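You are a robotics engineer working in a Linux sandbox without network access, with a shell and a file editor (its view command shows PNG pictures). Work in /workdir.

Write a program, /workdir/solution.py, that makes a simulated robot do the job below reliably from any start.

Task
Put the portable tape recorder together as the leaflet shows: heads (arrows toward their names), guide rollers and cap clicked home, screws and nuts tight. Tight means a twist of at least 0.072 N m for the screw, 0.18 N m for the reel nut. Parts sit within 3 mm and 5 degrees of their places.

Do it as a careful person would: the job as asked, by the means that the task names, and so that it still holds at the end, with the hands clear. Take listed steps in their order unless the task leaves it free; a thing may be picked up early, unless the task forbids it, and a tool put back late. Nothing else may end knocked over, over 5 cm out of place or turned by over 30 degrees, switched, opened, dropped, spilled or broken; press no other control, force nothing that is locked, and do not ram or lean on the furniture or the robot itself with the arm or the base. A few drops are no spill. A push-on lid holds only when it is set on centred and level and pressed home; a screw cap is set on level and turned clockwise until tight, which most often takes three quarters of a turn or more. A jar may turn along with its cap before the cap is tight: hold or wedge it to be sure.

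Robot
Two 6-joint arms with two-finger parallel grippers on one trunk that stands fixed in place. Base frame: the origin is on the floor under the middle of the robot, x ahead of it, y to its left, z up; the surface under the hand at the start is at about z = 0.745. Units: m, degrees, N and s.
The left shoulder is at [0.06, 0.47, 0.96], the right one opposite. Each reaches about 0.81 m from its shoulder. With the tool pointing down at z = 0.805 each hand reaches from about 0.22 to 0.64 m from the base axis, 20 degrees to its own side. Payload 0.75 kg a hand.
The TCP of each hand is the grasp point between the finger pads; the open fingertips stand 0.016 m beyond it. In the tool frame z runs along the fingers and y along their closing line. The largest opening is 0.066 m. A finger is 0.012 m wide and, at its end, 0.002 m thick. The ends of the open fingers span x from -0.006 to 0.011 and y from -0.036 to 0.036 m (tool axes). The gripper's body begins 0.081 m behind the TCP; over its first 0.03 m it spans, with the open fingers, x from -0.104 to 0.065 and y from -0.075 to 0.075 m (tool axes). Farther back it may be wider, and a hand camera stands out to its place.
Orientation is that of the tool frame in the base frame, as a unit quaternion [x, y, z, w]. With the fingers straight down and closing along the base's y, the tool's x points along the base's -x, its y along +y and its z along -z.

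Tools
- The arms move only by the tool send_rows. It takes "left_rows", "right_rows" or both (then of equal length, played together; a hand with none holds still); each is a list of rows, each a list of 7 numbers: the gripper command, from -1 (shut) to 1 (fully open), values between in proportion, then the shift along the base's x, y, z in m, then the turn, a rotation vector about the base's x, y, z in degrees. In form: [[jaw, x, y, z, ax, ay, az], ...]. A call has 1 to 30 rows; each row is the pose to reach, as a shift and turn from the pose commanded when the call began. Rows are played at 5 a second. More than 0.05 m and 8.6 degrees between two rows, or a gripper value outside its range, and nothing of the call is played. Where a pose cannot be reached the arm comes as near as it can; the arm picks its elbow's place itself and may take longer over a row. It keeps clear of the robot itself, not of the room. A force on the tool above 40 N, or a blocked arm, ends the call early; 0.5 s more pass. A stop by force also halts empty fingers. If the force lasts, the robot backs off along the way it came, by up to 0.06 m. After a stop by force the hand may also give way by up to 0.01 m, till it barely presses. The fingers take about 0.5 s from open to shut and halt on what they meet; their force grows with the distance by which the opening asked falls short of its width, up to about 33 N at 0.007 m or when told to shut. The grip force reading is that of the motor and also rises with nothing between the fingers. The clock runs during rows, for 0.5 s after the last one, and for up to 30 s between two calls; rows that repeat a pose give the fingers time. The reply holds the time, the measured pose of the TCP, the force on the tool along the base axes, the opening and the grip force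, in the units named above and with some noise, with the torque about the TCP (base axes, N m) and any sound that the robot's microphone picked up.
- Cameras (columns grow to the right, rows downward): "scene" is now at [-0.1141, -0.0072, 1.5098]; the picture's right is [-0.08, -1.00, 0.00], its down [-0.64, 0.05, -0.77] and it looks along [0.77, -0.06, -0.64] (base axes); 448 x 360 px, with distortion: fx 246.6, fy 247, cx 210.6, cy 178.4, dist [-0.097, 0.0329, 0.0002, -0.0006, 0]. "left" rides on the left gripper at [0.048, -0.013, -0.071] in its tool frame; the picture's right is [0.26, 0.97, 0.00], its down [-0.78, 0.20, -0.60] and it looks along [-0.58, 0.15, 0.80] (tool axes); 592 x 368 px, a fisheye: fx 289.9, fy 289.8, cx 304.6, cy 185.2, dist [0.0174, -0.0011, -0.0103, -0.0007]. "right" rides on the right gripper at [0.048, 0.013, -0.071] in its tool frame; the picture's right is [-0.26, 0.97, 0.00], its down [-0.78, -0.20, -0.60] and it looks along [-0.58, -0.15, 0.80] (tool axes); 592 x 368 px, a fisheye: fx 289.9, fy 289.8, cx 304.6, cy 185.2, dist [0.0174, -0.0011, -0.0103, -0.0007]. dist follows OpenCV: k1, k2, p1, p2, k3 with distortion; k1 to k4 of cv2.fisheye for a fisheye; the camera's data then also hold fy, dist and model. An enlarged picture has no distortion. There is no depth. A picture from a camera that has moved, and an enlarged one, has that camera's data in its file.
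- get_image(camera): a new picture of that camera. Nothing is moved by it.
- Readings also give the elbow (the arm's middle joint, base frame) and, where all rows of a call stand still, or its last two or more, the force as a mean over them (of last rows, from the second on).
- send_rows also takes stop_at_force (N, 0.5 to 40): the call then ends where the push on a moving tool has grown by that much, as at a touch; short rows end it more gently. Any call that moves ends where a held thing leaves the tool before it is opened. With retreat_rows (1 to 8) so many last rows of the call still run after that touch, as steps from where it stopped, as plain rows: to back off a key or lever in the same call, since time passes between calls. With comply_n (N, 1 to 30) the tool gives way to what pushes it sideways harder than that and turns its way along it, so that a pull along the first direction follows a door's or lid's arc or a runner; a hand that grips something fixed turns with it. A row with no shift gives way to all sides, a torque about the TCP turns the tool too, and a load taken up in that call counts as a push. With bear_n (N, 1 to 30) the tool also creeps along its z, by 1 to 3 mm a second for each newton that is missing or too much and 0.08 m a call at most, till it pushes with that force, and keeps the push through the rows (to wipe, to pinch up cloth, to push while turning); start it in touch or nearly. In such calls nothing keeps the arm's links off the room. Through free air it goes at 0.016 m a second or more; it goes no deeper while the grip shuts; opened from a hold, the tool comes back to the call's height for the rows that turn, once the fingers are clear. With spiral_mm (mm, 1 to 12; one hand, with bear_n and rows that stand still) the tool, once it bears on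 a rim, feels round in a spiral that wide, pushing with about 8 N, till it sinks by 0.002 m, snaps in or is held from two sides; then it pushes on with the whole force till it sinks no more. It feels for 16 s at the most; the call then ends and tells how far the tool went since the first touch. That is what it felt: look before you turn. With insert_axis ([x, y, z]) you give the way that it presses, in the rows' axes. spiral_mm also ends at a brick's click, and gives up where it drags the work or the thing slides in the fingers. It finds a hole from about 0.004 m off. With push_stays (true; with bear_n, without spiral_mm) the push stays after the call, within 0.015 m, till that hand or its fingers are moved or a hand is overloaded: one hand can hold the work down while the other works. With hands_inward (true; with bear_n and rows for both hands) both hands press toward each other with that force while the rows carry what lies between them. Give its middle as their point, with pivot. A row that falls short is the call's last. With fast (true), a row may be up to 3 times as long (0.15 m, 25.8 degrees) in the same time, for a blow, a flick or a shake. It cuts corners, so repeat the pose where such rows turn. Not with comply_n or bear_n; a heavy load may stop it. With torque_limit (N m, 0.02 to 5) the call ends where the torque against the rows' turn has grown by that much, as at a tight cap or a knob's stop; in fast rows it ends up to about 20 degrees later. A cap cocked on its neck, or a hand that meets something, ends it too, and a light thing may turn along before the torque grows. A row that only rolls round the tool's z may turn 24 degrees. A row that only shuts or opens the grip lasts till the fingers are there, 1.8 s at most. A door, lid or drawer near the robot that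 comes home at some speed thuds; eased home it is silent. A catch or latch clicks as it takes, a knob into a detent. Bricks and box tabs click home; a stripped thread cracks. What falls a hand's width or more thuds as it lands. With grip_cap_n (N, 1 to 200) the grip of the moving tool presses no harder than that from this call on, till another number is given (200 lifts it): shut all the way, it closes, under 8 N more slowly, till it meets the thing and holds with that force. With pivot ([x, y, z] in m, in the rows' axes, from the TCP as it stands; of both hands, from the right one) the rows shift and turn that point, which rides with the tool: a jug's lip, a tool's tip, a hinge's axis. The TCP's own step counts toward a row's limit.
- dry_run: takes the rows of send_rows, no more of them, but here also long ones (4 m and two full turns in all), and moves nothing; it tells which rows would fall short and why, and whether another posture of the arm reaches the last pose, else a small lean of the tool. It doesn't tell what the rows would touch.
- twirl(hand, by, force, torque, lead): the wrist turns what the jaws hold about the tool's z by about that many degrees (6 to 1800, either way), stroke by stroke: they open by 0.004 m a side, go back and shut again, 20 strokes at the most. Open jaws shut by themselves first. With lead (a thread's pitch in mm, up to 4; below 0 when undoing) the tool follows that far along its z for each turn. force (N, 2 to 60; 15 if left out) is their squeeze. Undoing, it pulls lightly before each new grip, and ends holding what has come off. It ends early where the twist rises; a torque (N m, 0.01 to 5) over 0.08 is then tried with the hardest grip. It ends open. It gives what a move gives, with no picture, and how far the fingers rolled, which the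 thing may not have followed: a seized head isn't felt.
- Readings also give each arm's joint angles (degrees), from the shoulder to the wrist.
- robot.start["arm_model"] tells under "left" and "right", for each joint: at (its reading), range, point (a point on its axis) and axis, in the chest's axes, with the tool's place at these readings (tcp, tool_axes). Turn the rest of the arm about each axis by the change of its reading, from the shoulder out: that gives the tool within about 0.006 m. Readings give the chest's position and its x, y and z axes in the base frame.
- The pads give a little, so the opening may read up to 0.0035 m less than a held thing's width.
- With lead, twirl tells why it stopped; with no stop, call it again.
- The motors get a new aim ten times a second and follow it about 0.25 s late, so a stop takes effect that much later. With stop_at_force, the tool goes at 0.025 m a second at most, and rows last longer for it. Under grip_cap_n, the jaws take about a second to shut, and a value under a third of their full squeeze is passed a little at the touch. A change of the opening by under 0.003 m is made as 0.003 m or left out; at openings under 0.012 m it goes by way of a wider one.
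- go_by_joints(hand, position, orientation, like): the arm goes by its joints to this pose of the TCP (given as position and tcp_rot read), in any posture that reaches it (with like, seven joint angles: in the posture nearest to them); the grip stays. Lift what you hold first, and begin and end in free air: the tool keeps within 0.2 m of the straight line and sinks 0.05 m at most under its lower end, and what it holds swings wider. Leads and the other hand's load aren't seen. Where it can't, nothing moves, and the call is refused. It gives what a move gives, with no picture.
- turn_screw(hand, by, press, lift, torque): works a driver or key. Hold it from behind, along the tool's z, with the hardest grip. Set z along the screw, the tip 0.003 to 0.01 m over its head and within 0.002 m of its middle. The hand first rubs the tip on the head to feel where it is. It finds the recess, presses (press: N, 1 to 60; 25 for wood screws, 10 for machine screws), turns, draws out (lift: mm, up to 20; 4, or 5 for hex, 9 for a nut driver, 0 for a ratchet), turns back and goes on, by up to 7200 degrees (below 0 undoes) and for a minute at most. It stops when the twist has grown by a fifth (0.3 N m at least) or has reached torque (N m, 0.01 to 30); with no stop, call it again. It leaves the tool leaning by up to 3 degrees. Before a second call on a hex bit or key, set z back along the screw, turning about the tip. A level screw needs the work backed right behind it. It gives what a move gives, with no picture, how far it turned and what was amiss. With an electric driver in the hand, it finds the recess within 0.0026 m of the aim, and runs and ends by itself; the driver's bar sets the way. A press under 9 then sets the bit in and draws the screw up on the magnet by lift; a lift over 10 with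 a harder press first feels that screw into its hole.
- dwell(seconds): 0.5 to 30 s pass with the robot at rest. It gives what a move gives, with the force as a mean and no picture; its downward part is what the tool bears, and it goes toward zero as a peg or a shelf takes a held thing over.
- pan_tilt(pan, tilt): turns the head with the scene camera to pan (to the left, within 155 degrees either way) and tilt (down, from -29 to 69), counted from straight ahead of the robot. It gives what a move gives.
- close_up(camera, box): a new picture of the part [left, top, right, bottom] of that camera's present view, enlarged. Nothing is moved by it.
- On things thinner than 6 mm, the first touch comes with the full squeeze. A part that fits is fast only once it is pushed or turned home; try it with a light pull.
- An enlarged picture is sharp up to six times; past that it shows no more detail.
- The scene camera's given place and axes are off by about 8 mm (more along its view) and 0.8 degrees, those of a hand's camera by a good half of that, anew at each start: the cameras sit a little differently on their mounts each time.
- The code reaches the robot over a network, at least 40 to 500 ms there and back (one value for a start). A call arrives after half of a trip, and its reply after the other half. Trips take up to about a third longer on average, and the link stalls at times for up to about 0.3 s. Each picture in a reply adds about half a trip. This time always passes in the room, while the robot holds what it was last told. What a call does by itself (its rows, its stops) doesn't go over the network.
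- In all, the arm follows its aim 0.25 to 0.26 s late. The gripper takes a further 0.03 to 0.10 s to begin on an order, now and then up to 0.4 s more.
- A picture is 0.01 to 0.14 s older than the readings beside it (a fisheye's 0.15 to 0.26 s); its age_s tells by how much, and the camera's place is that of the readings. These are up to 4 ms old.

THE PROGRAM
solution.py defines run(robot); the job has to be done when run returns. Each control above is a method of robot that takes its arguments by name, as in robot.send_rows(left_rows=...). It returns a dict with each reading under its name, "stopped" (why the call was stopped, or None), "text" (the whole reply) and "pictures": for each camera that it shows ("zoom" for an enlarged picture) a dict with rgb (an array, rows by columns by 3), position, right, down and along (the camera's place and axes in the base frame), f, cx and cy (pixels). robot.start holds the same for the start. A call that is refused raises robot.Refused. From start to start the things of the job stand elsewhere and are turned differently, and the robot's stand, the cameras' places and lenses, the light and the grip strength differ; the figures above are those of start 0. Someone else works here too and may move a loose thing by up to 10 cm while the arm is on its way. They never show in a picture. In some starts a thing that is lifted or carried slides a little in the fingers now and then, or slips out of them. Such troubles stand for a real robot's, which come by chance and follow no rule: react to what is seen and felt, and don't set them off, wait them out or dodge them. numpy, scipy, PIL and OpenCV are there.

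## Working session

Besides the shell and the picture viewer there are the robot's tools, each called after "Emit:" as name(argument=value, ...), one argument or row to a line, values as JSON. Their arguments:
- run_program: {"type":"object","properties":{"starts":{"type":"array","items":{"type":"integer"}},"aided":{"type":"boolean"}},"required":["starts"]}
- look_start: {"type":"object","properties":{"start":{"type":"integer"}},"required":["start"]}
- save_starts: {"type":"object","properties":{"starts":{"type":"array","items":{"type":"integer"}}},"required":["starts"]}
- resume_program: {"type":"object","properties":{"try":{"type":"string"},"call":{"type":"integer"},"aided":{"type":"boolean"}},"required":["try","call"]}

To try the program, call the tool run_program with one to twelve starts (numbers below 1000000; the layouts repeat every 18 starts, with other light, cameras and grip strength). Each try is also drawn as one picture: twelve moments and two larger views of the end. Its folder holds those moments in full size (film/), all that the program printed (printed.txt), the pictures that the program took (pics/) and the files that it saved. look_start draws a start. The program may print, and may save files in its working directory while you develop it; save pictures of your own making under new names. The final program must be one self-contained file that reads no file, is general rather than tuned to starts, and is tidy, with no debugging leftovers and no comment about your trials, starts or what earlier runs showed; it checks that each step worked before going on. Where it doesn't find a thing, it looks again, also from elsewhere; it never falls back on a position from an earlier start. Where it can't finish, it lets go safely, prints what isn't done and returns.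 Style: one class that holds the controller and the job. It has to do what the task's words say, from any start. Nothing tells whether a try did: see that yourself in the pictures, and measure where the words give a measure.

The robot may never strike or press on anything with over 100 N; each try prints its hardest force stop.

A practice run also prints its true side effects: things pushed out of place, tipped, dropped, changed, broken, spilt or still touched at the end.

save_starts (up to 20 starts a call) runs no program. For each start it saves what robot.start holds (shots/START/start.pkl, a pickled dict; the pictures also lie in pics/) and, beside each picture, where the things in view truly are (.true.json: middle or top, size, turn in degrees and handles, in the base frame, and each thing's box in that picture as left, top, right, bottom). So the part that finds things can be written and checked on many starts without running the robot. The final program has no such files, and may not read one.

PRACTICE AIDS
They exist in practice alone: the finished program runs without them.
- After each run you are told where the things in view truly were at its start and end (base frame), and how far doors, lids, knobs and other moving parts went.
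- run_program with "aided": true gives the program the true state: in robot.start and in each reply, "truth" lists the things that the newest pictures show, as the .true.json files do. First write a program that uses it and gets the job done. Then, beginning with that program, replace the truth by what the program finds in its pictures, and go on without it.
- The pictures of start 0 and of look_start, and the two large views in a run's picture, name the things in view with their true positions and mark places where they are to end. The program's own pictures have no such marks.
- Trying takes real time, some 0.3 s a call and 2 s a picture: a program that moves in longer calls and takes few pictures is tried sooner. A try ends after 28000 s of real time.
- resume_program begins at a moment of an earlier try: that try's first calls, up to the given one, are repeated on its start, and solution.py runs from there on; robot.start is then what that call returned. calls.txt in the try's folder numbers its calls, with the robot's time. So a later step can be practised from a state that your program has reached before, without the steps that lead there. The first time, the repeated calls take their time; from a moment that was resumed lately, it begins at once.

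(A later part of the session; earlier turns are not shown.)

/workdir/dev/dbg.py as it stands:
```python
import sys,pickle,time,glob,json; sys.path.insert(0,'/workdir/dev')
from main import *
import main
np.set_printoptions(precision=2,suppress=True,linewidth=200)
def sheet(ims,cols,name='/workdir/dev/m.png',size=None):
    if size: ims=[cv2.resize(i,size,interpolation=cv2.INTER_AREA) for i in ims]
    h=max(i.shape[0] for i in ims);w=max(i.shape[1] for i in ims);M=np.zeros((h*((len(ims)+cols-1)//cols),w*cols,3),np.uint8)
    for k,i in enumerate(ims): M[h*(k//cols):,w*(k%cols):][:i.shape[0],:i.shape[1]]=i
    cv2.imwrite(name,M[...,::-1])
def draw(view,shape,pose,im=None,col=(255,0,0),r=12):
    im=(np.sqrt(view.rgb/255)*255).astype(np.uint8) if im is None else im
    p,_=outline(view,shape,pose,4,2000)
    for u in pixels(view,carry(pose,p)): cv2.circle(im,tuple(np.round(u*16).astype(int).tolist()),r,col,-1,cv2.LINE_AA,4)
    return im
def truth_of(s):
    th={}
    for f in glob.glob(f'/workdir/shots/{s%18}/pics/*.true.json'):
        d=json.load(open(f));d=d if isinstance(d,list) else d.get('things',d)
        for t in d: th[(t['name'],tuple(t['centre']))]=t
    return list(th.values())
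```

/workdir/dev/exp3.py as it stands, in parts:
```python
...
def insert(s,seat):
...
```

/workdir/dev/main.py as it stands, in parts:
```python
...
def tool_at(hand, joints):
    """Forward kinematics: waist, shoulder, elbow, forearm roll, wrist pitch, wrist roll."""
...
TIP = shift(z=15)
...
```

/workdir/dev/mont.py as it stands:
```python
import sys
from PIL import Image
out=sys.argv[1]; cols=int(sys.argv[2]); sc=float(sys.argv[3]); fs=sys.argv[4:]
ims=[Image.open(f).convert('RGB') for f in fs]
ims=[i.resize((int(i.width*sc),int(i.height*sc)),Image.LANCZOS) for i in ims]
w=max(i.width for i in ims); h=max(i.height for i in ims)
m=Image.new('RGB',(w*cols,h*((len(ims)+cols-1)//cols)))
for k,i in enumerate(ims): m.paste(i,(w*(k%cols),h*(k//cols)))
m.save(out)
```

```bash
cd /workdir/runs/014_start5; cut -c1-190 log.txt
```

```text
    29 look left -> v001
    29   fingers True 0.9 188 [ 1.5 -3.  -6.7  0.1 -0.2  0. ] 0.9s
    29   rec True 0.87 448 [ 3.1 -1.2 -0.7  2.   1.  -2.4] 0.4s
    38 look left -> v002
    38   fingers True 0.98 188 [-0.  0. -0. -0. -0.  0.] 0.0s
    38   rec True 0.87 376 [ 0.7  2.3  4.5  0.6 -0.1  0.1] 0.3s
    45 look left -> v003
    45   fingers True 0.97 188 [ 0. -0. -0.  0. -0. -0.] 0.0s
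    45   rec True 0.89 453 [ 0.5 -0.8 -0.9 -0.1 -0.2 -0.2] 0.8s
    45 state at call 11
    45 ===== record head
    45 TAKE record head left lean -95 cost 3.84 rise 0.0 last False end [0.46 0.28 0.75] 75 90
    54 look left -> v004
    54   rest record head False 0.68 moved [-1.24 -1.58  0.49] at [513.76 279.42 754.49] tilt 89.35
    54 TAKE record head left lean 50 cost 1.64 rise 0.0 last True end [0.46 0.07 0.82] -150 0
    62 look left -> v005
    62   rest record head True 0.72 moved [-0.34  0.29 -0.42] at [513.42 279.71 754.07] tilt 90.0
    65   settle 1 calls, miss [-0.95 -0.29  0.75] of 1.5
    66 look left -> v006
    66   rest record head True 0.71 moved [ 0.03 -0.02 -0.28] at [513.45 279.69 753.79] tilt 89.45
    68   settle 2 calls, miss [ 0.13  0.1  -0.19] of 0.6
    74   settle 5 calls, miss [0.44 0.04 0.56] of 0.6
    75   grip 0 -> 16.6 33.4
    83 look left -> v007
    83   held 0.77 grip at [ 3.11  0.11 10.33] slid [ 0.51  0.11 -0.92] [ 0.  -1.6  0.4] gap 16.6
    83   rec True 0.86 398 [ 0.8 -0.3  1.9 -0.4 -0.2 -0. ] 0.4s
    87   settle 2 calls, miss [-0.85 -0.48 -0.81] of 1
    88 look left -> v008
    88   held 0.78 grip at [ 3.1   0.13 10.37] slid [-0.    0.02  0.04] [-0.  -0.1 -0.1] gap 16.6
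    88   rec True 0.87 389 [ 0.2 -0.4  0.1 -0.1 -0.  -0.1] 0.0s
   101   settle 12 calls, miss [-0.74  0.34 -1.33] of 0.35
   101 state at call 48
   102   step off [ 0.22 -0.42  9.7 ] tilt 0.56 F [-2.0, 3.8, 2.1]
   103   step off [ 0.27 -0.01  8.34] tilt 0.57 F [-2.1, 1.1, 2.1]
   104   step off [0.18 0.07 7.92] tilt 0.55 F [-0.9, -1.9, 2.9]
   105   step off [0.08 0.12 7.81] tilt 0.49 F [-1.1, -1.9, 2.8]
   106   step off [ 0.18 -0.03  7.69] tilt 0.48 F [-1.9, -0.8, 3.3]
   107   step off [ 0.24 -0.06  7.5 ] tilt 0.6 F [-4.4, 6.2, 4.2]
   108   step off [ 0.3  -0.15  7.07] tilt 0.58 F [-5.3, 6.9, 5.5]
   109   step off [ 0.3  -0.14  6.99] tilt 0.58 F [-2.6, 3.6, 5.1]
   110   step off [ 0.29 -0.13  6.9 ] tilt 0.59 F [-1.7, 0.7, 5.9]
   111   push 6 off [ 0.2  -0.05  6.24] tilt 0.16 F [4.2, -7.1, 2.1]
   112   push 12 off [0.14 0.1  6.09] tilt 0.68 F [3.9, -5.9, 7.2]
   113   push 18 off [0.1  0.09 4.47] tilt 0.44 F [1.9, -0.6, 18.7]
   115   push 24 off [0.08 0.01 3.55] tilt 0.4 F [3.7, -2.3, 22.7]
   116   eased off [ 0.16 -0.11  3.68] tilt 0.16 F [-3.4, 3.7, 2.1]
   117 look left -> v009
   117   held 0.73 grip at [ 3.36  0.16 10.36] slid [ 0.26  0.03 -0.01] [-0.6  6.1  0. ] gap 16.6
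   117   rec True 0.82 369 [ 0.   0.1 -0.2 -0.1 -0.   0. ] 0.0s
   117   seen off [-1.03 -0.65  3.57] tilt 6.17 F [-3.3, 3.2, 3.5]
   119   grip 27 -> 26.6 0.1
   121 look left -> v010
   121   rec True 0.83 387 [-0.2 -0.2  0.2 -0.1  0.   0.1] 0.0s
   121   RESULT 0.7 [-17.57 -60.97  12.37] -58.68 3.97
   121 state at call 68
   121 press tilt 10.0
   129   settle 2 calls, miss [ 0.11 -0.27 -0.32] of 0.7
   130   press 0 [ 1.5   0.11 -0.69] [-0.2, 0.3, 1.4]
   131   press 5 [ 0.98  1.1  -0.87] [5.7, -6.6, 1.8]
   132   press 10 [ 0.72  1.39 -1.15] [2.3, -1.3, 5.5]
   133   press 15 [ 0.39  1.96 -1.33] [4.8, -5.2, 11.6]
   134   press 20 [-0.24  2.41 -1.42] [0.0, 0.3, 13.3]
   136   press 25 [-0.68  2.73 -1.37] [3.6, -3.9, 19.5]
   137   press 30 [-1.8   3.01 -2.42] [3.3, -3.4, 24.2]
   138   press 34 [-1.84  2.72 -3.42] [-3.1, 2.4, 32.4]
   138   ## 80 ['stops so far: 1, the hardest at 40 N']
   140   !! stopped in row 2 (left hand): the force on the tool passed its limit at 40 N (the readings are from after the stop); the commanded pose is now the mea
   140   press 38 [-1.12  2.39 -3.33] [1.4, -2.1, 1.6]
   140   ## 81 ['stops so far: 1, the hardest at 40 N']
   141   ## 82 ['stops so far: 1, the hardest at 40 N']
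   142   grip 50 -> 49.8 0.1
   142   ## 83 ['stops so far: 1, the hardest at 40 N']
   143 look left -> v011
   143   rec True 0.78 326 [ 0.   0.2 -0.1 -0.2  0.4  0.1] 0.0s
   143   RESULT 0.63 [-18.95 -60.21  10.16] -58.86 5.13
   143 state at call 84
   143 ===== guide roller
   143 TAKE guide roller left lean -5 cost 0.0 rise 0.0 last True end [0.47 0.17 0.81] -90 0
   143   ## 85 ['stops so far: 1, the hardest at 40 N']
   149   ## 86 ['stops so far: 1, the hardest at 40 N']
   150 look left -> v012
   150   rest guide roller True 0.71 moved [-0.26 -1.99  1.79] at [492.74 448.01 754.89] tilt 0.52
   150   ## 88 ['stops so far: 1, the hardest at 40 N']
   152   settle 1 calls, miss [-1.15  0.27  0.37] of 1.5
   152   ## 89 ['stops so far: 1, the hardest at 40 N']
   153 look left -> v013
   153   rest guide roller True 0.71 moved [ 0.18 -0.3  -0.56] at [492.92 447.71 754.33] tilt 0.39
   153   ## 91 ['stops so far: 1, the hardest at 40 N']
   155   ## 92 ['stops so far: 1, the hardest at 40 N']
   156   settle 2 calls, miss [ 0.24 -0.03  0.42] of 0.6
   156   ## 93 ['stops so far: 1, the hardest at 40 N']
   157   ## 94 ['stops so far: 1, the hardest at 40 N']
   158   ## 95 ['stops so far: 1, the hardest at 40 N']
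   159   ## 96 ['stops so far: 1, the hardest at 40 N']
   160   ## 97 ['stops so far: 1, the hardest at 40 N']
   161   ## 98 ['stops so far: 1, the hardest at 40 N']
   162   ## 99 ['stops so far: 1, the hardest at 40 N']
   163   ## 100 ['stops so far: 1, the hardest at 40 N']
   164   settle 8 calls, miss [-0.12 -0.36 -0.08] of 0.6
   164   ## 101 ['stops so far: 1, the hardest at 40 N']
   165   grip 0 -> 22.9 33.2
   165   ## 102 ['stops so far: 1, the hardest at 40 N']
   167   ## 103 ['stops so far: 1, the hardest at 40 N']
   170   ## 104 ['stops so far: 1, the hardest at 40 N']
   172 look left -> v014
   172   held 0.78 grip at [3.32 0.11 9.72] slid [0.   0.11 0.24] [-0.   0.1  0.3] gap 22.9
   172   rec True 0.86 167 [ 0.3  0.1 -0.1  0.1 -0.1 -0. ] 0.0s
   172   ## 106 ['stops so far: 1, the hardest at 40 N']
   173   settle 1 calls, miss [-0.28 -0.49 -1.13] of 1
   173   ## 107 ['stops so far: 1, the hardest at 40 N']
   174 look left -> v015
   174   held 0.8 grip at [3.32 0.11 9.69] slid [ 0.01  0.01 -0.03] [-0.  -0.1  0. ] gap 22.9
   174   rec True 0.86 191 [ 0.1  0.   0.2  0.1 -0.  -0. ] 0.0s
   174   ## 109 ['stops so far: 1, the hardest at 40 N']
   176   ## 110 ['stops so far: 1, the hardest at 40 N']
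   177   ## 111 ['stops so far: 1, the hardest at 40 N']
   178   ## 112 ['stops so far: 1, the hardest at 40 N']
   179   ## 113 ['stops so far: 1, the hardest at 40 N']
   180   ## 114 ['stops so far: 1, the hardest at 40 N']
   181   ## 115 ['stops so far: 1, the hardest at 40 N']
   182   ## 116 ['stops so far: 1, the hardest at 40 N']
   183   ## 117 ['stops so far: 1, the hardest at 40 N']
   184   ## 118 ['stops so far: 1, the hardest at 40 N']
   185   ## 119 ['stops so far: 1, the hardest at 40 N']
   186   ## 120 ['stops so far: 1, the hardest at 40 N']
   187   settle 12 calls, miss [ 1.32 -0.64  0.4 ] of 0.35
   187 state at call 120
   187   ## 121 ['stops so far: 1, the hardest at 40 N']
   188   step off [ 0.57 -0.34 19.64] tilt 0.69 F [5.9, -4.1, -1.5]
   188   ## 122 ['stops so far: 1, the hardest at 40 N']
   189   step off [-1.71  0.15 17.9 ] tilt 0.52 F [6.6, -4.8, -1.2]
   189   ## 123 ['stops so far: 1, the hardest at 40 N']
   190   step off [-1.41  0.76 17.97] tilt 0.46 F [1.9, -0.3, -2.1]
   190   ## 124 ['stops so far: 1, the hardest at 40 N']
   191   step off [ 1.2  -1.11 18.09] tilt 1.3 F [4.9, -3.9, -1.4]
   191   ## 125 ['stops so far: 1, the hardest at 40 N']
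   192   step off [ 0.65 -0.73 17.82] tilt 1.17 F [6.0, -4.4, -1.5]
   192   ## 126 ['stops so far: 1, the hardest at 40 N']
   193   step off [ 0.7  -0.56 17.65] tilt 1.15 F [5.4, -4.3, -0.6]
   193   ## 127 ['stops so far: 1, the hardest at 40 N']
   194   step off [-0.45 -0.1  15.92] tilt 1.06 F [3.2, -2.6, -0.9]
   194   ## 128 ['stops so far: 1, the hardest at 40 N']
   195   step off [-0.51 -0.03 15.91] tilt 1.04 F [7.2, -5.1, 1.1]
   195   ## 129 ['stops so far: 1, the hardest at 40 N']
   196   step off [-0.36 -0.11 15.81] tilt 1.13 F [5.5, -4.7, 0.7]
   196   ## 130 ['stops so far: 1, the hardest at 40 N']
   197   push 6 off [-0.67  0.13 16.14] tilt 0.29 F [-2.7, 2.7, 5.6]
   197   ## 131 ['stops so far: 1, the hardest at 40 N']
   198   push 12 off [-0.68  1.2   9.31] tilt 0.4 F [2.0, -1.0, 5.2]
   198   ## 132 ['stops so far: 1, the hardest at 40 N']
   200   push 18 off [-0.33  0.85  1.39] tilt 0.52 F [6.1, -3.9, 10.8]
   200   ## 133 ['stops so far: 1, the hardest at 40 N']
   201   eased off [-0.31  0.8   1.84] tilt 0.4 F [3.4, -3.0, -0.2]
   201   ## 134 ['stops so far: 1, the hardest at 40 N']
   202 look left -> v016
   202   held 0.78 grip at [2.75 0.19 9.1 ] slid [-0.57  0.08 -0.59] [-1.9 -1.9  0.2] gap 22.4
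   202   rec True 0.88 191 [-0.1  0.1  0.3  0.2 -0.1 -0. ] 0.0s
   202   seen off [ 0.16 -0.37  2.46] tilt 2.28 F [4.6, -3.4, -0.9]
   202   ## 136 ['stops so far: 1, the hardest at 40 N']
   204   grip 34 -> 34.4 0.0
   204   ## 137 ['stops so far: 1, the hardest at 40 N']
   205   ## 138 ['stops so far: 1, the hardest at 40 N']
   206 look left -> v017
   206   rec True 0.85 263 [-0.1 -0.  -0.   0.1  0.   0. ] 0.0s
   206   RESULT 0.73 [-125.86  -49.98    2.23] -0.88 0.54
   206 state at call 139
   206 press tilt 5.0
   206   ## 140 ['stops so far: 1, the hardest at 40 N']
   212   ## 141 ['stops so far: 1, the hardest at 40 N']
   213   ## 142 ['stops so far: 1, the hardest at 40 N']
   214   ## 143 ['stops so far: 1, the hardest at 40 N']
   215   ## 144 ['stops so far: 1, the hardest at 40 N']
   216   ## 145 ['stops so far: 1, the hardest at 40 N']
   217   ## 146 ['stops so far: 1, the hardest at 40 N']
   218   ## 147 ['stops so far: 1, the hardest at 40 N']
   219   ## 148 ['stops so far: 1, the hardest at 40 N']
   220   ## 149 ['stops so far: 1, the hardest at 40 N']
   221   ## 150 ['stops so far: 1, the hardest at 40 N']
   222   ## 151 ['stops so far: 1, the hardest at 40 N']
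   223   ## 152 ['stops so far: 1, the hardest at 40 N']
   224   ## 153 ['stops so far: 1, the hardest at 40 N']
   225   settle 13 calls, miss [-0.55  0.14 -1.91] of 0.7
   225   ## 154 ['stops so far: 1, the hardest at 40 N']
   226   press 0 [0.5  1.23 0.52] [-4.7, 2.6, 1.7]
   226   ## 155 ['stops so far: 1, the hardest at 40 N']
   227   press 5 [1.45 2.07 0.18] [-4.1, 3.0, 6.8]
   227   ## 156 ['stops so far: 1, the hardest at 40 N']
   228   press 10 [ 1.39  1.99 -0.07] [-4.1, 2.9, 11.3]
   228   ## 157 ['stops so far: 1, the hardest at 40 N']
   230   press 15 [ 1.6   1.92 -0.35] [-2.1, 1.2, 16.3]
   230   ## 158 ['heard: snap', 'stops so far: 1, the hardest at 40 N']
   231   press 20 [ 1.08  1.68 -1.33] [1.2, -1.0, 22.2]
   231   ## 159 ['stops so far: 1, the hardest at 40 N']
   232   press 25 [ 1.04  1.79 -1.27] [-1.2, 0.1, 23.7]
   232   ## 160 ['stops so far: 1, the hardest at 40 N']
   233   press 30 [ 1.18  1.72 -1.39] [5.0, -2.8, 31.1]
   233   ## 161 ['stops so far: 1, the hardest at 40 N']
   234   press 34 [ 1.12  1.89 -1.42] [2.6, -0.9, 33.6]
   234   ## 162 ['stops so far: 1, the hardest at 40 N']
   236   press 38 [ 1.24  1.73 -1.43] [5.7, -3.3, 39.3]
   236   ## 163 ['stops so far: 1, the hardest at 40 N']
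   238   ## 164 ['stops so far: 1, the hardest at 40 N']
   239   grip 50 -> 50.4 0.0
   239   ## 165 ['stops so far: 1, the hardest at 40 N']
   240 look left -> v018
   240   rec True 0.82 370 [-0.3  0.1  0.1 -0.2 -0.2 -0.1] 0.0s
   240   RESULT 0.83 [-126.04  -50.11    1.51] -0.72 0.04
   240 state at call 166
   240 end [ 0.61  0.14 -0.26 -1.97  0.66 -1.19] [ 2.6 -2.3  6.7 -0.1 -0.1 -0. ] [-0. -0. -0. -0. -0. -0.] [-0. -0. -0. -0. -0. -0.] [ 2.7 -1.8  0.  -0.1 -0.1 -0.2] cpu 31.77
```

```bash
cd /workdir; python3 dev/mont.py dev/m.png 3 0.9 runs/014_start5/v006_left.jpg runs/014_start5/v007_left.jpg runs/014_start5/v008_left.jpg runs/014_start5/v009_left.jpg runs/014_start5/v010_left.jpg runs/014_start5/v011_left.jpg && echo ok
```

```text
ok
```

View /workdir/dev/m.png

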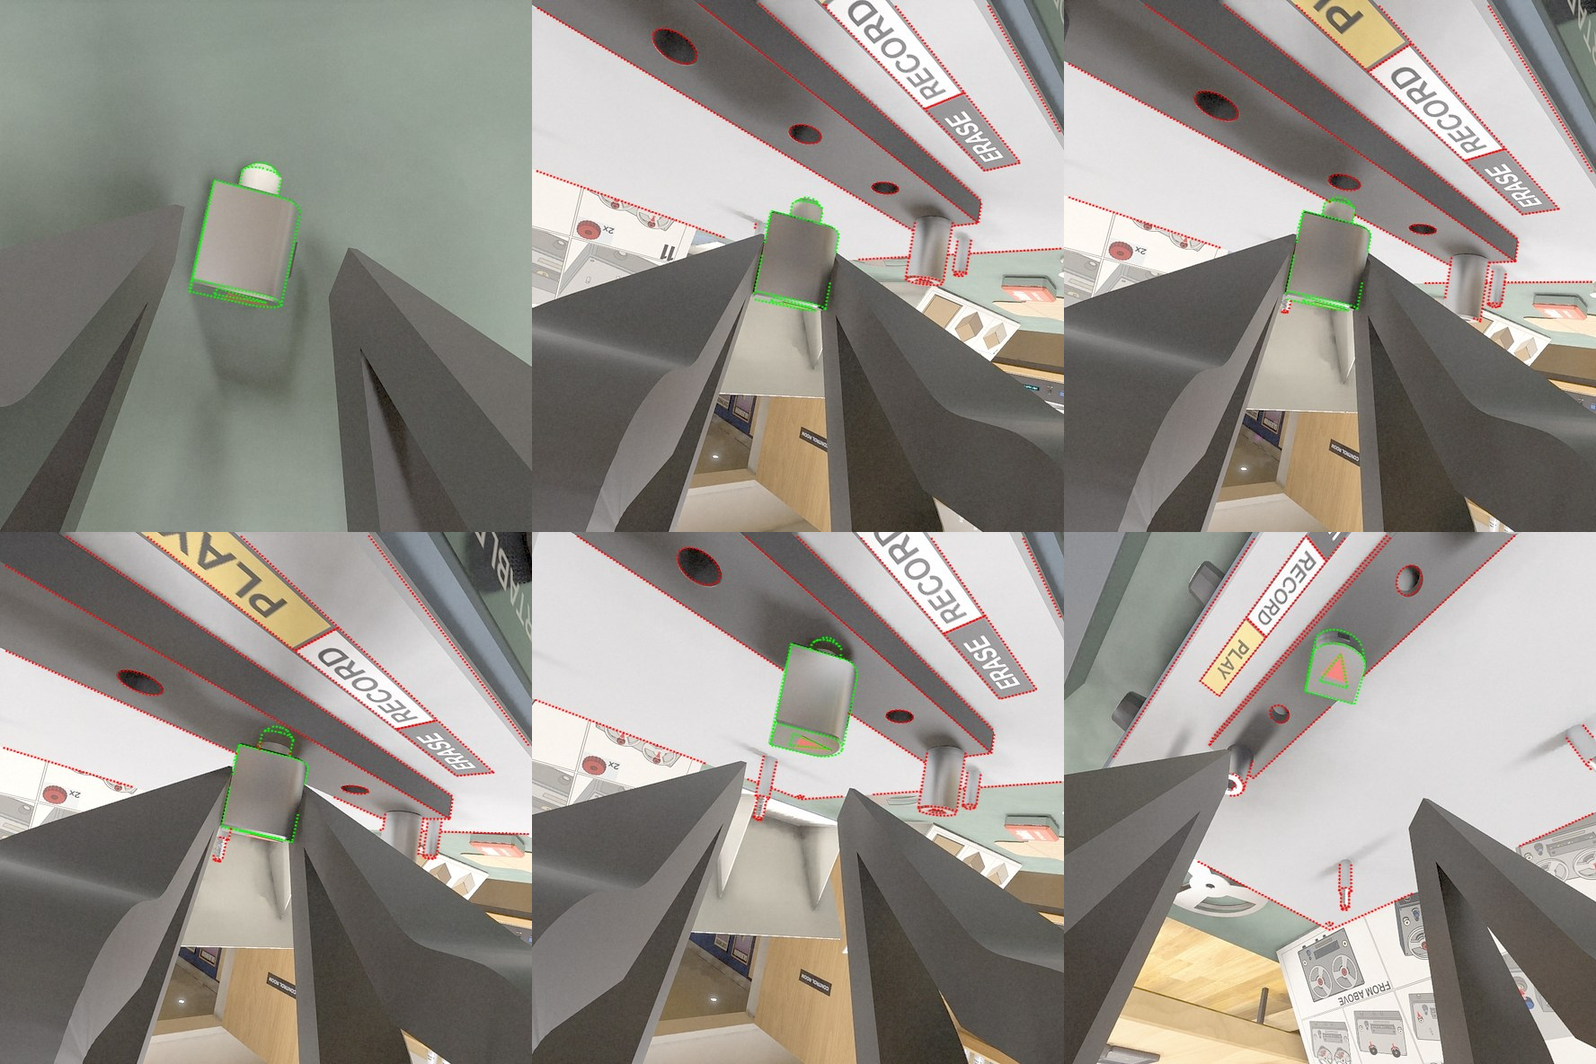

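```bash
cd /workdir; cat > /tmp/z.py <<'EOF'
import sys;sys.path.insert(0,'/workdir/dev')
from dbg import *
ims=[]
for n,(x,y) in [(6,(285,225)),(8,(305,235)),(9,(305,250)),(10,(320,160)),(11,(305,150)),(7,(160,55))]:
    d=pickle.load(open(f'runs/014_start5/v{n:03d}.pkl','rb'));im=(np.sqrt(d['rgb']/255)*255).astype(np.uint8)
    ims.append(cv2.resize(im[max(y-55,0):y+55,x-55:x+55],(500,500),interpolation=cv2.INTER_CUBIC))
sheet(ims,3)
EOF
python3 /tmp/z.py && echo ok
```

```text
ok
```

View /workdir/dev/m.png

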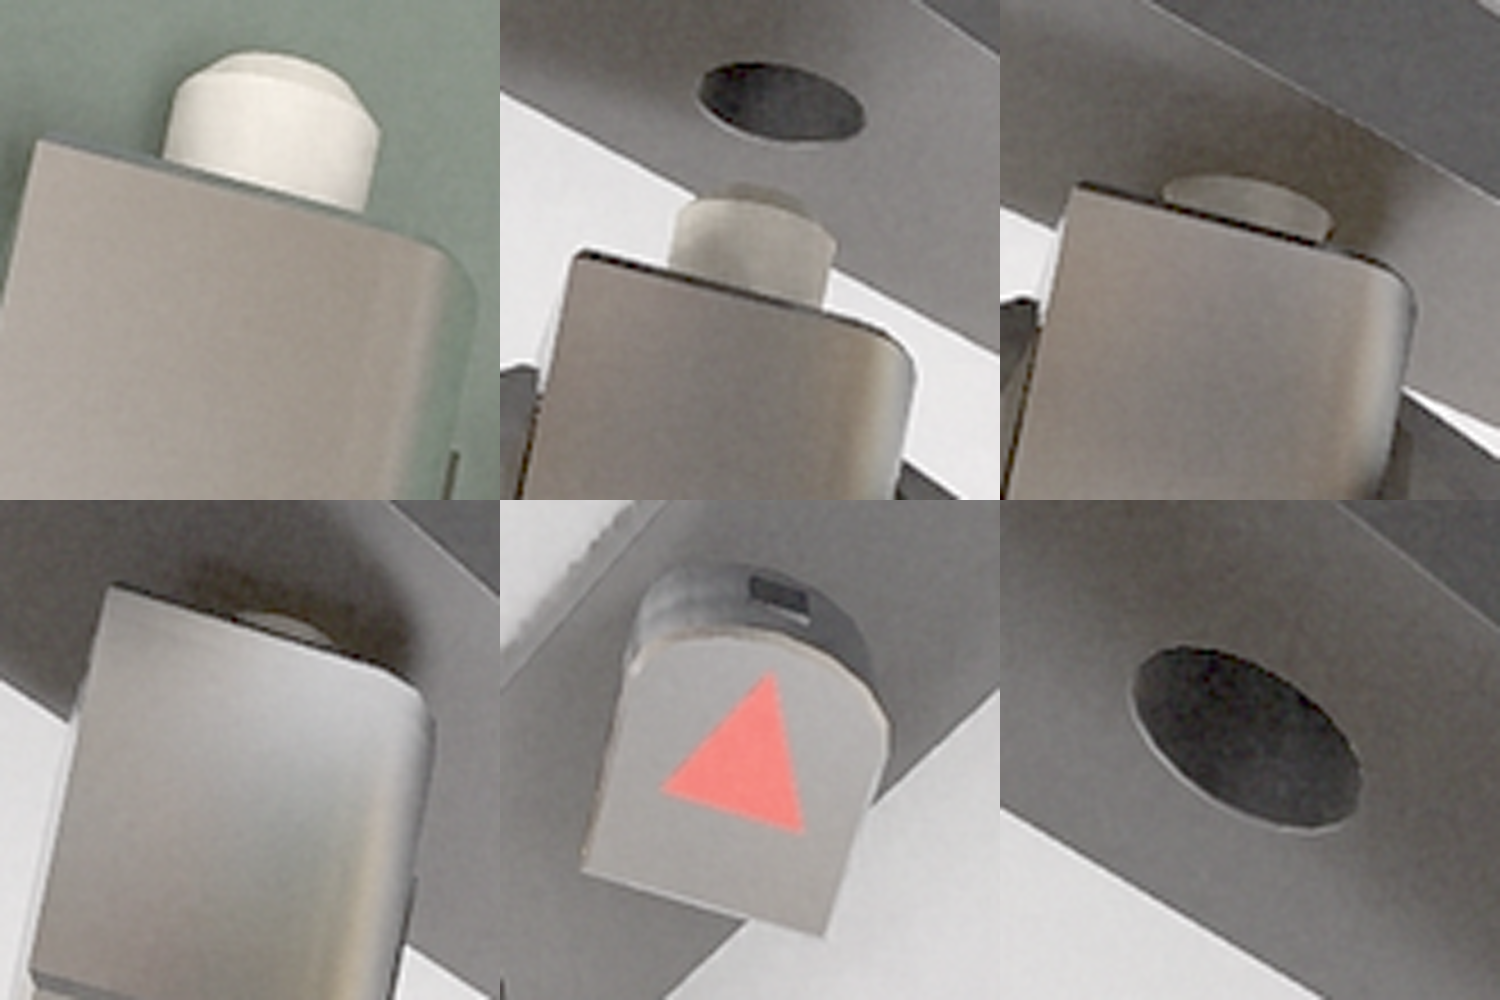

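```bash
cd /workdir; cat > /tmp/c.py <<'EOF'
import sys;sys.path.insert(0,'/workdir/dev')
from dbg import *
C=pickle.load(open(sys.argv[1]+'/calls.pkl','rb'));t0,t1=map(float,sys.argv[2:4])
for c in C:
    if t0<=c['t']<=t1:
        h=c['hand'];a=c['aims'][-1]
        tip=lambda q:(tool_at(h,q)@TIP)[:3,3]*1e3
        print('%5.0f'%c['t'],c['caller'][:6],len(c['aims']),'da',np.degrees(a-c['aim0']),'dq',np.degrees(c['q']-c['q0']),'lag',np.degrees(a-c['q']),'dx',(tip(c['q'])-tip(c['q0'])).round(1),'cmd',(tip(a)-tip(c['aim0'])).round(1))
EOF
python3 /tmp/c.py runs/014_start5 173 196
```

```text
  173 glide 2 da [-0.02 -0.99  2.87 -0.49 -2.46  0.37] dq [-0.02  0.01  2.14 -0.62 -2.25  0.23] lag [-0.46 -0.79  1.39  1.18 -1.26 -0.32] dx [ -4.   -0.2 -11.1] cmd [-4.8  1.  -5.7]
  174 g 1 da [0. 0. 0. 0. 0. 0.] dq [-0.02 -0.05  0.17 -0.01 -0.11 -0.01] lag [-0.45 -0.75  1.22  1.19 -1.16 -0.31] dx [-0.5  0.1 -0.4] cmd [0. 0. 0.]
  176 settle 1 da [-0.    0.    0.28  0.32 -0.48 -0.  ] dq [ 0.    0.01  0.28  0.24 -0.63  0.08] lag [-0.45 -0.76  1.22  1.27 -1.   -0.39] dx [ 1.2  0.1 -1.4] cmd [ 0.9  0.7 -1.3]
  177 settle 1 da [-0.02 -0.02  0.08  0.01 -0.01 -0.03] dq [-0.01 -0.01  0.01  0.02  0.01  0.06] lag [-0.45 -0.77  1.29  1.25 -1.01 -0.47] dx [-0.1  0.  -0. ] cmd [-0.4  0.1 -0.3]
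  178 settle 1 da [-0.01 -0.01  0.07 -0.01 -0.02 -0.05] dq [ 0.01 -0.03  0.48 -0.03 -0.28 -0.  ] lag [-0.48 -0.75  0.89  1.27 -0.75 -0.52] dx [-1.2  1.  -2.1] cmd [-0.3  0.1 -0.3]
  179 settle 1 da [-0.02 -0.17  0.    0.02 -0.15 -0.04] dq [ 0.01 -0.03  0.01 -0.01  0.17  0.07] lag [-0.51 -0.89  0.87  1.29 -1.07 -0.62] dx [-0.4  0.5  0.2] cmd [ 0.6 -0.7  1.5]
  180 settle 1 da [-0.02 -0.15  0.    0.02 -0.3  -0.2 ] dq [-0.02 -0.12  0.09  0.07 -0.69  0.  ] lag [-0.51 -0.92  0.79  1.24 -0.67 -0.83] dx [ 1.9 -1.5  0.5] cmd [ 1.  -1.   1.3]
  181 settle 1 da [-0.01 -0.09  0.   -0.03  0.34 -0.05] dq [-0.01 -0.06  0.07  0.02  0.42  0.  ] lag [-0.52 -0.95  0.71  1.2  -0.75 -0.88] dx [-1.4  1.2  0.3] cmd [-1.   0.5  0.8]
  182 settle 1 da [-0.01 -0.07  0.   -0.03 -0.37 -0.06] dq [ 0.01 -0.02  0.01 -0.01 -0.09 -0.03] lag [-0.55 -1.    0.7   1.18 -1.03 -0.92] dx [ 0.3 -0.1  0.1] cmd [ 1.  -1.2  0.6]
  183 settle 1 da [-0.02 -0.06  0.   -0.02 -0.15 -0.05] dq [-0.02 -0.15  0.01  0.11 -0.49 -0.02] lag [-0.55 -0.92  0.69  1.05 -0.69 -0.94] dx [ 1.7 -1.2  1.2] cmd [ 0.4 -0.7  0.5]
  184 settle 1 da [-0.02  0.    0.1  -0.23  0.29 -0.04] dq [-0.01 -0.07  0.22 -0.29  0.   -0.03] lag [-0.56 -0.84  0.57  1.11 -0.41 -0.95] dx [-1.5 -0.2 -0.5] cmd [-1.9  0.3 -0.5]
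  185 settle 1 da [-0.    0.    0.02  0.28  0.01 -0.02] dq [-0.   -0.01  0.    0.12  0.49 -0.01] lag [-0.55 -0.83  0.59  1.26 -0.88 -0.96] dx [-1.1  1.5  0.2] cmd [ 0.5  0.9 -0. ]
  186 settle 1 da [-0.    0.    0.02  0.04 -0.54 -0.03] dq [ 0.01 -0.01  0.01  0.14 -0.48 -0.02] lag [-0.57 -0.82  0.61  1.16 -0.94 -0.97] dx [ 1.8 -0.7 -0. ] cmd [ 1.5 -1.1 -0.2]
  187 settle 1 da [-0.02  0.    0.04 -0.21 -0.02 -0.02] dq [-0.02 -0.   -0.03  0.02 -0.32 -0.02] lag [-0.56 -0.82  0.67  0.93 -0.63 -0.97] dx [ 1.  -1.   0.1] cmd [-0.7 -0.6 -0.3]
  188 insert 1 da [-0.    0.    0.2  -0.08  0.21 -0.01] dq [-0.02 -0.04  0.18 -0.02 -0.01 -0.07] lag [-0.54 -0.78  0.69  0.87 -0.42 -0.91] dx [-0.8  0.4 -0.6] cmd [-1.6  1.  -1. ]
  189 insert 1 da [-0.    0.    0.19 -0.02 -0.27 -0.  ] dq [-0.   -0.11  0.55 -0.26 -0.2   0.02] lag [-0.54 -0.68  0.33  1.12 -0.49 -0.93] dx [-2.2  0.5 -1.8] cmd [-0.1 -0.1 -0.9]
  190 insert 1 da [-0.    0.    0.17  0.36 -0.52 -0.01] dq [ 0.01 -0.03  0.06  0.16 -0.02 -0.02] lag [-0.54 -0.64  0.44  1.32 -0.99 -0.92] dx [0.3 0.6 0.1] cmd [ 1.6  0.3 -0.7]
  191 insert 1 da [-0.    0.    0.15  0.08 -0.54  0.  ] dq [-0.03 -0.05  0.03  0.13 -0.84 -0.01] lag [-0.51 -0.6   0.56  1.27 -0.69 -0.9 ] dx [ 2.5 -1.9  0.2] cmd [ 1.  -0.6 -0.8]
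  192 insert 1 da [-0.    0.    0.2   0.02  0.23  0.  ] dq [-0.03 -0.01  0.08  0.05  0.07  0.01] lag [-0.48 -0.59  0.68  1.24 -0.53 -0.91] dx [-0.5  0.4 -0.3] cmd [-1.4  1.3 -0.9]
  193 insert 1 da [-0.    0.    0.19  0.04 -0.2  -0.02] dq [ 0.04  0.02  0.   -0.04 -0.   -0.01] lag [-0.52 -0.61  0.86  1.32 -0.73 -0.92] dx [ 0.1  0.2 -0.2] cmd [-0.2  0.3 -0.9]
  194 insert 1 da [-0.    0.    0.19  0.   -0.06  0.01] dq [-0.02 -0.04  0.43 -0.04 -0.29 -0.01] lag [-0.5  -0.57  0.62  1.37 -0.5  -0.9 ] dx [-1.1  0.5 -1.7] cmd [-0.6  0.5 -0.9]
  195 insert 1 da [-0.    0.    0.17  0.09 -0.29  0.  ] dq [ 0.   -0.01  0.01  0.    0.01  0.  ] lag [-0.51 -0.56  0.78  1.45 -0.8  -0.9 ] dx [-0.1  0.1 -0. ] cmd [ 0.3  0.1 -0.8]
  196 insert 1 da [ 0.    0.    0.17  0.08 -0.31  0.  ] dq [-0.01 -0.03  0.07  0.03 -0.13 -0.01] lag [-0.5  -0.53  0.88  1.5  -0.98 -0.88] dx [ 0.1 -0.1 -0.1] cmd [ 0.3  0.1 -0.8]
```

```bash
cd /workdir; cat dev/exp2.py dev/t_ctl.py; ls runs; ls runs/013*; python3 /tmp/c.py runs/014_start5 60 116
```

```text
from harness import *
D=np.degrees;R=np.radians
def job(s):
    h='left';s.park('right')
    P=frame(origin=(.42,.10,.99))@leaning(-40,25)
    s.reply=s.robot.go_by_joints(hand=h,position=P[:3,3].tolist(),orientation=Rotation.from_matrix(P[:3,:3]).as_quat().tolist())
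    a=s.arms[h];a.aim=joints_for(h,P);out=[]
    d=unit([.75,.25,-.6])
    def go(tag,step,n=1,rot=0):
        nonlocal P
        ps=[frame(origin=d*step*MM*(i+1))@P@turn('z',rot*(i+1)) for i in range(n)];P=ps[-1]
        s.send(h,list(joints_for(h,np.array(ps))));out.append((tag,(P[:3,3]-tool_at(h,s.joints(h))[:3,3])*1e3,np.array(s.reply[h+'_ft_force'])))
    go('x',4,5)
    for st,n,m in ((.1,1,20),(.3,1,20),(.6,1,20),(1.2,1,15),(.1,10,15),(.3,10,10),(3,1,10)):
        for i in range(m): go(f'{st}x{n}',st,n)
    for i in range(10): go('rot',0,1,2)
    pickle.dump(out,open('out.pkl','wb'))
run=guarded(job)
from dbg import *
D=np.degrees
def plot(xs,ys,cols,title,yl=None):
    im=np.full((300,400,3),255,np.uint8);xs=np.array(xs);ys=np.array(ys)
    x0,x1=xs.min(),xs.max()+1e-6;y0,y1=yl or (ys.min(),ys.max())
    for x,y,c in zip(xs,ys,cols): cv2.circle(im,(int(10+380*(x-x0)/(x1-x0)),int(290-270*(y-y0)/(y1-y0))),2,c,-1)
    cv2.line(im,(0,int(290-270*(0-y0)/(y1-y0))),(400,int(290-270*(0-y0)/(y1-y0))),(0,0,0))
    cv2.putText(im,f'{title} x {x0:.2f}..{x1:.2f} y {y0:.2f}..{y1:.2f}',(5,12),0,.42,(0,0,0));return im
C=[c for f in sys.argv[1:] for c in pickle.load(open(f,'rb'))]
for c in C:
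    c['e']=D(c['aims'][-1]-c['q']);c['dq']=D(c['q']-c['q0']);J=jacobian(c['hand'],c['q']);c['tau']=J.T@np.r_[c['F'],c['M']];c['g']=J[2]
if __name__=='__main__':
    ims=[]
    for j in range(6):
        S=[c for c in C if c['caller']=='glide' and abs(c['dq'][j])>.15 and len(c['aims'])<8]
        ims.append(plot([c['g'][j] if j else c['g'][1] for c in S],[c['e'][j] for c in S],[((255,0,0) if c['hand']=='left' else (255,160,0)) if c['dq'][j]>0 else ((0,0,255) if c['hand']=='left' else (0,200,200)) for c in S],f'j{j} e vs lever'))
    for j in range(6):
        ims.append(plot([c['e'][j] for c in C],[c['tau'][j] for c in C],[(255,0,0) if c['hand']=='left' else (0,0,255) for c in C],f'j{j} tau vs e'))
        x=np.radians([c['e'][j] for c in C]);y=np.array([c['tau'][j] for c in C]);k=np.polyfit(x,y,1);print(j,k,np.std(y-np.polyval(k,x)))
    sheet(ims,3)
002_start1
003_start0
004_start0
005_start0
006_start0
006_start1
006_start2
007_start0
007_start18
007_start36
007_start54
008_start0
008_start18
008_start36
009_start0
009_start1
009_start18
009_start2
009_start3
009_start36
009_start4
009_start5
009_start6
009_start7
009_start8
009_start9
010_start23
010_start41
010_start5
010_start59
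011_start23
011_start5
012_start5
013_start5
014_start5
calls.pkl
calls.txt
film
film.png
log.txt
out.pkl
pics
printed.txt
solution.py
   61 glide 18 da [ 18.03   7.5   -2.47 -36.37   8.52 -49.95] dq [ 18.05   7.46  -3.49 -35.57   8.81 -49.17] lag [ 0.21 -0.52  0.18 -0.51 -0.11 -0.41] dx [11.  29.7 -8.7] cmd [  6.3  29.3 -12.9]
   62 g 1 da [0. 0. 0. 0. 0. 0.] dq [ 0.01 -0.    0.06 -0.02 -0.01  0.01] lag [ 0.2  -0.52  0.12 -0.49 -0.11 -0.42] dx [-0.3  0.  -0.2] cmd [0. 0. 0.]
   65 glide 4 da [-2.34  3.22  1.21 -1.78 -3.36  2.1 ] dq [-1.93  3.18  1.51 -1.99 -3.3   1.38] lag [-0.21 -0.47 -0.18 -0.28 -0.17  0.3 ] dx [-11.  -19.2 -32.6] cmd [-10.3 -22.1 -32.4]
   66 g 1 da [0. 0. 0. 0. 0. 0.] dq [-0.01  0.01  0.03 -0.02 -0.04  0.  ] lag [-0.2  -0.49 -0.21 -0.26 -0.13  0.29] dx [-0.1 -0.1 -0.2] cmd [0. 0. 0.]
   67 glide 1 da [-0.65  0.93 -0.93  0.85 -0.65 -0.5 ] dq [-0.49  0.89 -0.02  0.47 -0.66  0.01] lag [-0.36 -0.45 -1.12  0.13 -0.13 -0.21] dx [-2.7 -2.  -9. ] cmd [ 1.8 -2.8 -6.8]
   68 settle 1 da [-0.09  0.09 -0.26 -0.   -0.22 -0.05] dq [-0.16  0.19 -0.5   0.2  -0.17 -0.1 ] lag [-0.29 -0.55 -0.87 -0.08 -0.18 -0.16] dx [ 2.2 -0.9 -0.4] cmd [ 1.7 -0.9 -0.1]
   70 glide 3 da [-0.25  1.05  0.03 -0.6  -0.89  0.69] dq [-0.31  1.05 -0.07 -0.16 -1.05  0.29] lag [-0.22 -0.55 -0.77 -0.52 -0.02  0.24] dx [-0.6 -2.3 -9.6] cmd [-1.  -3.1 -9. ]
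   71 settle 1 da [-0.    0.14  0.   -0.04  0.04  0.07] dq [-0.02  0.21 -0.12 -0.21 -0.31  0.01] lag [-0.2  -0.62 -0.66 -0.34  0.32  0.29] dx [ 1.1 -0.7 -1.4] cmd [-0.6 -0.  -1. ]
   72 settle 1 da [0.   0.01 0.   0.33 0.53 0.06] dq [-0.03  0.15 -0.08 -0.    0.46  0.09] lag [-0.18 -0.75 -0.58 -0.01  0.39  0.26] dx [-1.8 -0.3 -0.3] cmd [-2.2  0.9  0. ]
   73 settle 1 da [ 0.    0.   -0.14  0.28  0.19  0.  ] dq [ 0.    0.05 -0.41  0.6   0.68  0.01] lag [-0.18 -0.8  -0.31 -0.32 -0.09  0.26] dx [-0.6  1.4  0.9] cmd [-0.1  0.7  0.2]
   74 settle 1 da [-0.    0.05 -0.   -0.28 -0.3  -0.01] dq [ 0.02 -0.01 -0.01 -0.18 -0.2   0.02] lag [-0.2  -0.75 -0.3  -0.43 -0.19  0.23] dx [ 1.  -0.4  0.1] cmd [ 1.1 -0.8 -0.3]
   75 g 1 da [0. 0. 0. 0. 0. 0.] dq [-0.04  0.02  0.   -0.22 -0.32  0.11] lag [-0.16 -0.77 -0.3  -0.21  0.13  0.12] dx [ 1.1 -0.9 -0.2] cmd [0. 0. 0.]
   76 glide 3 da [-0.04 -2.97  0.85  0.27  1.05 -1.06] dq [-0.01 -1.52  0.48  0.27  0.87 -0.74] lag [-0.18 -2.22  0.07 -0.21  0.31 -0.2 ] dx [-0.6  0.2 11.7] cmd [ 1.1 -0.4 22.7]
   82 glide 26 da [-54.61  -0.56 -11.13  89.83   2.72 -51.62] dq [-54.52  -2.49 -10.48  89.25   3.04 -51.66] lag [-0.27 -0.29 -0.58  0.37 -0.01 -0.16] dx [ -53.2 -219.   107.1] cmd [ -58.4 -220.4   94.7]
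   83 g 1 da [0. 0. 0. 0. 0. 0.] dq [-0.04  0.05  0.07  0.02 -0.05 -0.09] lag [-0.23 -0.35 -0.65  0.36  0.05 -0.07] dx [-0.4 -0.2 -0.8] cmd [0. 0. 0.]
   86 glide 2 da [ 0.89  1.01 -1.13 -1.35 -1.43 -0.01] dq [ 0.41  1.28 -0.9  -1.11 -1.21 -0.  ] lag [ 0.25 -0.62 -0.88  0.12 -0.17 -0.07] dx [  2.2  -2.8 -11.9] cmd [ 6.1 -1.6 -8.9]
   87 settle 1 da [ 0.09  0.   -0.1   0.01  0.01 -0.02] dq [ 0.04  0.03 -0.09 -0.12 -0.02 -0.01] lag [ 0.3  -0.65 -0.89  0.25 -0.15 -0.08] dx [ 0.1 -0.1 -0.2] cmd [0.8 0.3 0.5]
   88 g 1 da [0. 0. 0. 0. 0. 0.] dq [ 0.    0.01 -0.01  0.   -0.01  0.  ] lag [ 0.3  -0.65 -0.87  0.24 -0.14 -0.08] dx [ 0.1 -0.1  0. ] cmd [0. 0. 0.]
   89 settle 1 da [ 0.07  0.22  0.   -0.01 -0.15 -0.07] dq [ 0.11  0.19 -0.05 -0.04 -0.24  0.01] lag [ 0.26 -0.62 -0.82  0.28 -0.05 -0.16] dx [ 0.9  0.1 -1.9] cmd [ 0.5  0.3 -2.3]
   90 settle 1 da [ 0.    0.06  0.   -0.06  0.05 -0.04] dq [-0.    0.02 -0.01  0.03 -0.11 -0.03] lag [ 0.26 -0.58 -0.81  0.19  0.11 -0.17] dx [ 0.2 -0.4 -0.1] cmd [-0.2  0.2 -0.7]
   91 settle 1 da [ 0.    0.05 -0.   -0.09  0.3  -0.02] dq [ 0.01 -0.    0.02  0.   -0.05 -0.26] lag [ 0.25 -0.53 -0.83  0.09  0.45  0.08] dx [ 0.1 -0.  -0.1] cmd [-0.6  1.1 -0.5]
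   92 settle 1 da [ 0.    0.04 -0.   -0.11  0.17  0.25] dq [ 0.01  0.11 -0.01 -0.28  0.5   0.01] lag [ 0.24 -0.61 -0.82  0.26  0.12  0.31] dx [-1.2  2.  -1.3] cmd [-0.5  0.6 -0.5]
   93 settle 1 da [ 0.    0.   -0.11  0.23 -0.31  0.11] dq [ 0.04  0.02 -0.   -0.03 -0.61  0.1 ] lag [ 0.19 -0.62 -0.92  0.52  0.42  0.32] dx [ 0.9 -1.8 -0.7] cmd [ 1.1 -1.4  0.9]
   94 settle 1 da [ 0.    0.   -0.17 -0.01  0.5   0.12] dq [ 0.03  0.04 -0.12  0.01  0.81  0.1 ] lag [ 0.16 -0.66 -0.98  0.5   0.11  0.33] dx [-0.4  2.6  1. ] cmd [-0.2  1.1  1.2]
   96 settle 1 da [ 0.    0.   -0.2  -0.28 -0.39  0.1 ] dq [-0.02  0.   -0.2   0.01 -0.41  0.07] lag [ 0.18 -0.66 -0.97  0.21  0.13  0.36] dx [ 0.7 -2.4  0.6] cmd [ 0.1 -2.2 -0.1]
   97 settle 1 da [ 0.    0.   -0.   -0.09  0.25  0.06] dq [ 0.02  0.02 -0.29 -0.39  0.63  0.43] lag [ 0.17 -0.68 -0.68  0.51 -0.24 -0.01] dx [-1.   1.2  0.7] cmd [-0.5  0.9 -0.1]
   98 settle 1 da [ 0.    0.09  0.    0.26 -0.37 -0.24] dq [ 0.01  0.02 -0.    0.39 -0.47 -0.03] lag [ 0.16 -0.61 -0.68  0.39 -0.14 -0.23] dx [ 1.5 -1.5  0.5] cmd [ 1.  -1.1 -0.4]
   99 settle 1 da [ 0.    0.07  0.   -0.37  0.31 -0.07] dq [ 0.    0.03  0.    0.01  0.08 -0.28] lag [ 0.16 -0.57 -0.68  0.01  0.08 -0.02] dx [-0.1  0.4 -0.2] cmd [-1.3  1.1 -1.4]
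  100 settle 1 da [ 0.    0.04 -0.   -0.23  0.09  0.2 ] dq [-0.01  0.03 -0.03 -0.35 -0.01 -0.01] lag [ 0.17 -0.56 -0.66  0.13  0.18  0.19] dx [-0.9 -0.2 -1.1] cmd [-0.7  0.3 -1. ]
  101 settle 1 da [0.   0.03 0.   0.22 0.13 0.05] dq [ 0.02  0.14 -0.09 -0.26  0.29  0.39] lag [ 0.15 -0.66 -0.57  0.61  0.02 -0.15] dx [-0.8  1.  -1.4] cmd [0.4 0.6 0.3]
  102 insert 1 da [ 0.    0.15  0.    0.25 -0.32 -0.34] dq [-0.02  0.13 -0.19  0.31 -0.03 -0.3 ] lag [ 0.17 -0.64 -0.37  0.56 -0.27 -0.2 ] dx [ 1.  -0.7  0.5] cmd [ 0.9 -0.8 -1. ]
  103 insert 1 da [ 0.    0.11  0.    0.01  0.03 -0.05] dq [ 0.02  0.16 -0.01  0.03  0.01 -0.08] lag [ 0.15 -0.69 -0.36  0.54 -0.25 -0.16] dx [ 0.1  0.4 -1.4] cmd [-0.1  0.3 -1. ]
  104 insert 1 da [ 0.    0.08  0.   -0.04 -0.06 -0.05] dq [ 0.   -0.01  0.08 -0.01 -0.07 -0.22] lag [ 0.15 -0.6  -0.45  0.52 -0.24  0.01] dx [-0.1  0.1 -0.4] cmd [-0.1 -0.1 -1. ]
  105 insert 1 da [ 0.    0.09  0.   -0.02 -0.08  0.03] dq [-0.02  0.01  0.04  0.06  0.01 -0.09] lag [ 0.17 -0.52 -0.48  0.44 -0.33  0.12] dx [-0.1  0.  -0.1] cmd [-0.  -0.1 -1. ]
  106 insert 1 da [ 0.    0.09  0.    0.   -0.1   0.04] dq [ 0.   -0.01  0.03  0.01 -0.08 -0.1 ] lag [ 0.17 -0.42 -0.51  0.43 -0.36  0.25] dx [ 0.1 -0.1 -0.1] cmd [ 0.  -0.2 -1. ]
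  107 insert 1 da [ 0.    0.09  0.   -0.01 -0.07  0.22] dq [-0.01  0.03 -0.01  0.05 -0.04  0.47] lag [ 0.17 -0.36 -0.5   0.38 -0.39 -0.  ] dx [ 0.1 -0.1 -0.2] cmd [-0.  -0.1 -1. ]
  108 insert 1 da [ 0.    0.09  0.   -0.04 -0.04 -0.29] dq [-0.02  0.08 -0.04  0.07  0.   -0.01] lag [ 0.19 -0.36 -0.46  0.27 -0.43 -0.28] dx [ 0.1 -0.1 -0.4] cmd [-0.1  0.  -1. ]
  109 insert 1 da [ 0.    0.09  0.   -0.2  -0.02 -0.17] dq [ 0.    0.01  0.   -0.   -0.   -0.  ] lag [ 0.19 -0.28 -0.46  0.08 -0.44 -0.45] dx [-0.   0.  -0.1] cmd [-0.5  0.1 -1.4]
  110 insert 1 da [ 0.    0.09  0.   -0.05 -0.02 -0.17] dq [ 0.    0.01  0.   -0.   -0.   -0.  ] lag [ 0.19 -0.2  -0.46  0.03 -0.46 -0.62] dx [-0.   0.  -0.1] cmd [-0.2  0.1 -1. ]
  111 insert 2 da [-0.14 -1.89  2.34  0.43 -1.04 -0.57] dq [-0.07 -0.62  1.49  0.62 -1.23 -0.69] lag [ 0.12 -1.47  0.39 -0.17 -0.27 -0.5 ] dx [-0.2 -0.  -0.7] cmd [-2.   1.2  7. ]
  112 insert 2 da [ 0.    0.8   0.54 -0.79 -0.19 -0.06] dq [ 0.02 -0.46  0.92  0.19 -0.77 -0.81] lag [ 0.1  -0.2   0.01 -1.15  0.31  0.25] dx [-0.1  0.2 -0.2] cmd [ -3.7   2.7 -12.6]
  113 insert 2 da [ 0.    2.31  0.08 -1.04  0.1   0.23] dq [-0.05  0.19  0.04  0.2  -0.08  0.03] lag [ 0.15  1.92  0.05 -2.39  0.49  0.45] dx [-0.  -0.1 -1.6] cmd [ -5.4   5.2 -24.9]
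  115 insert 2 da [ 0.    0.9   0.56 -0.76 -0.27 -0.15] dq [-0.    0.17 -0.16 -0.04  0.08 -0.02] lag [ 0.16  2.64  0.77 -3.11  0.15  0.32] dx [-0.  -0.1 -0.9] cmd [ -4.1   3.5 -13.1]
  116 insert 3 da [ 0.   -2.93 -2.11  3.21  0.55 -0.04] dq [ 0.01  0.53 -1.08 -0.31  0.9   0.68] lag [ 0.15 -0.81 -0.26  0.41 -0.21 -0.4 ] dx [ 0.2 -0.1  0.2] cmd [ 15.6 -12.5  46.5]
```

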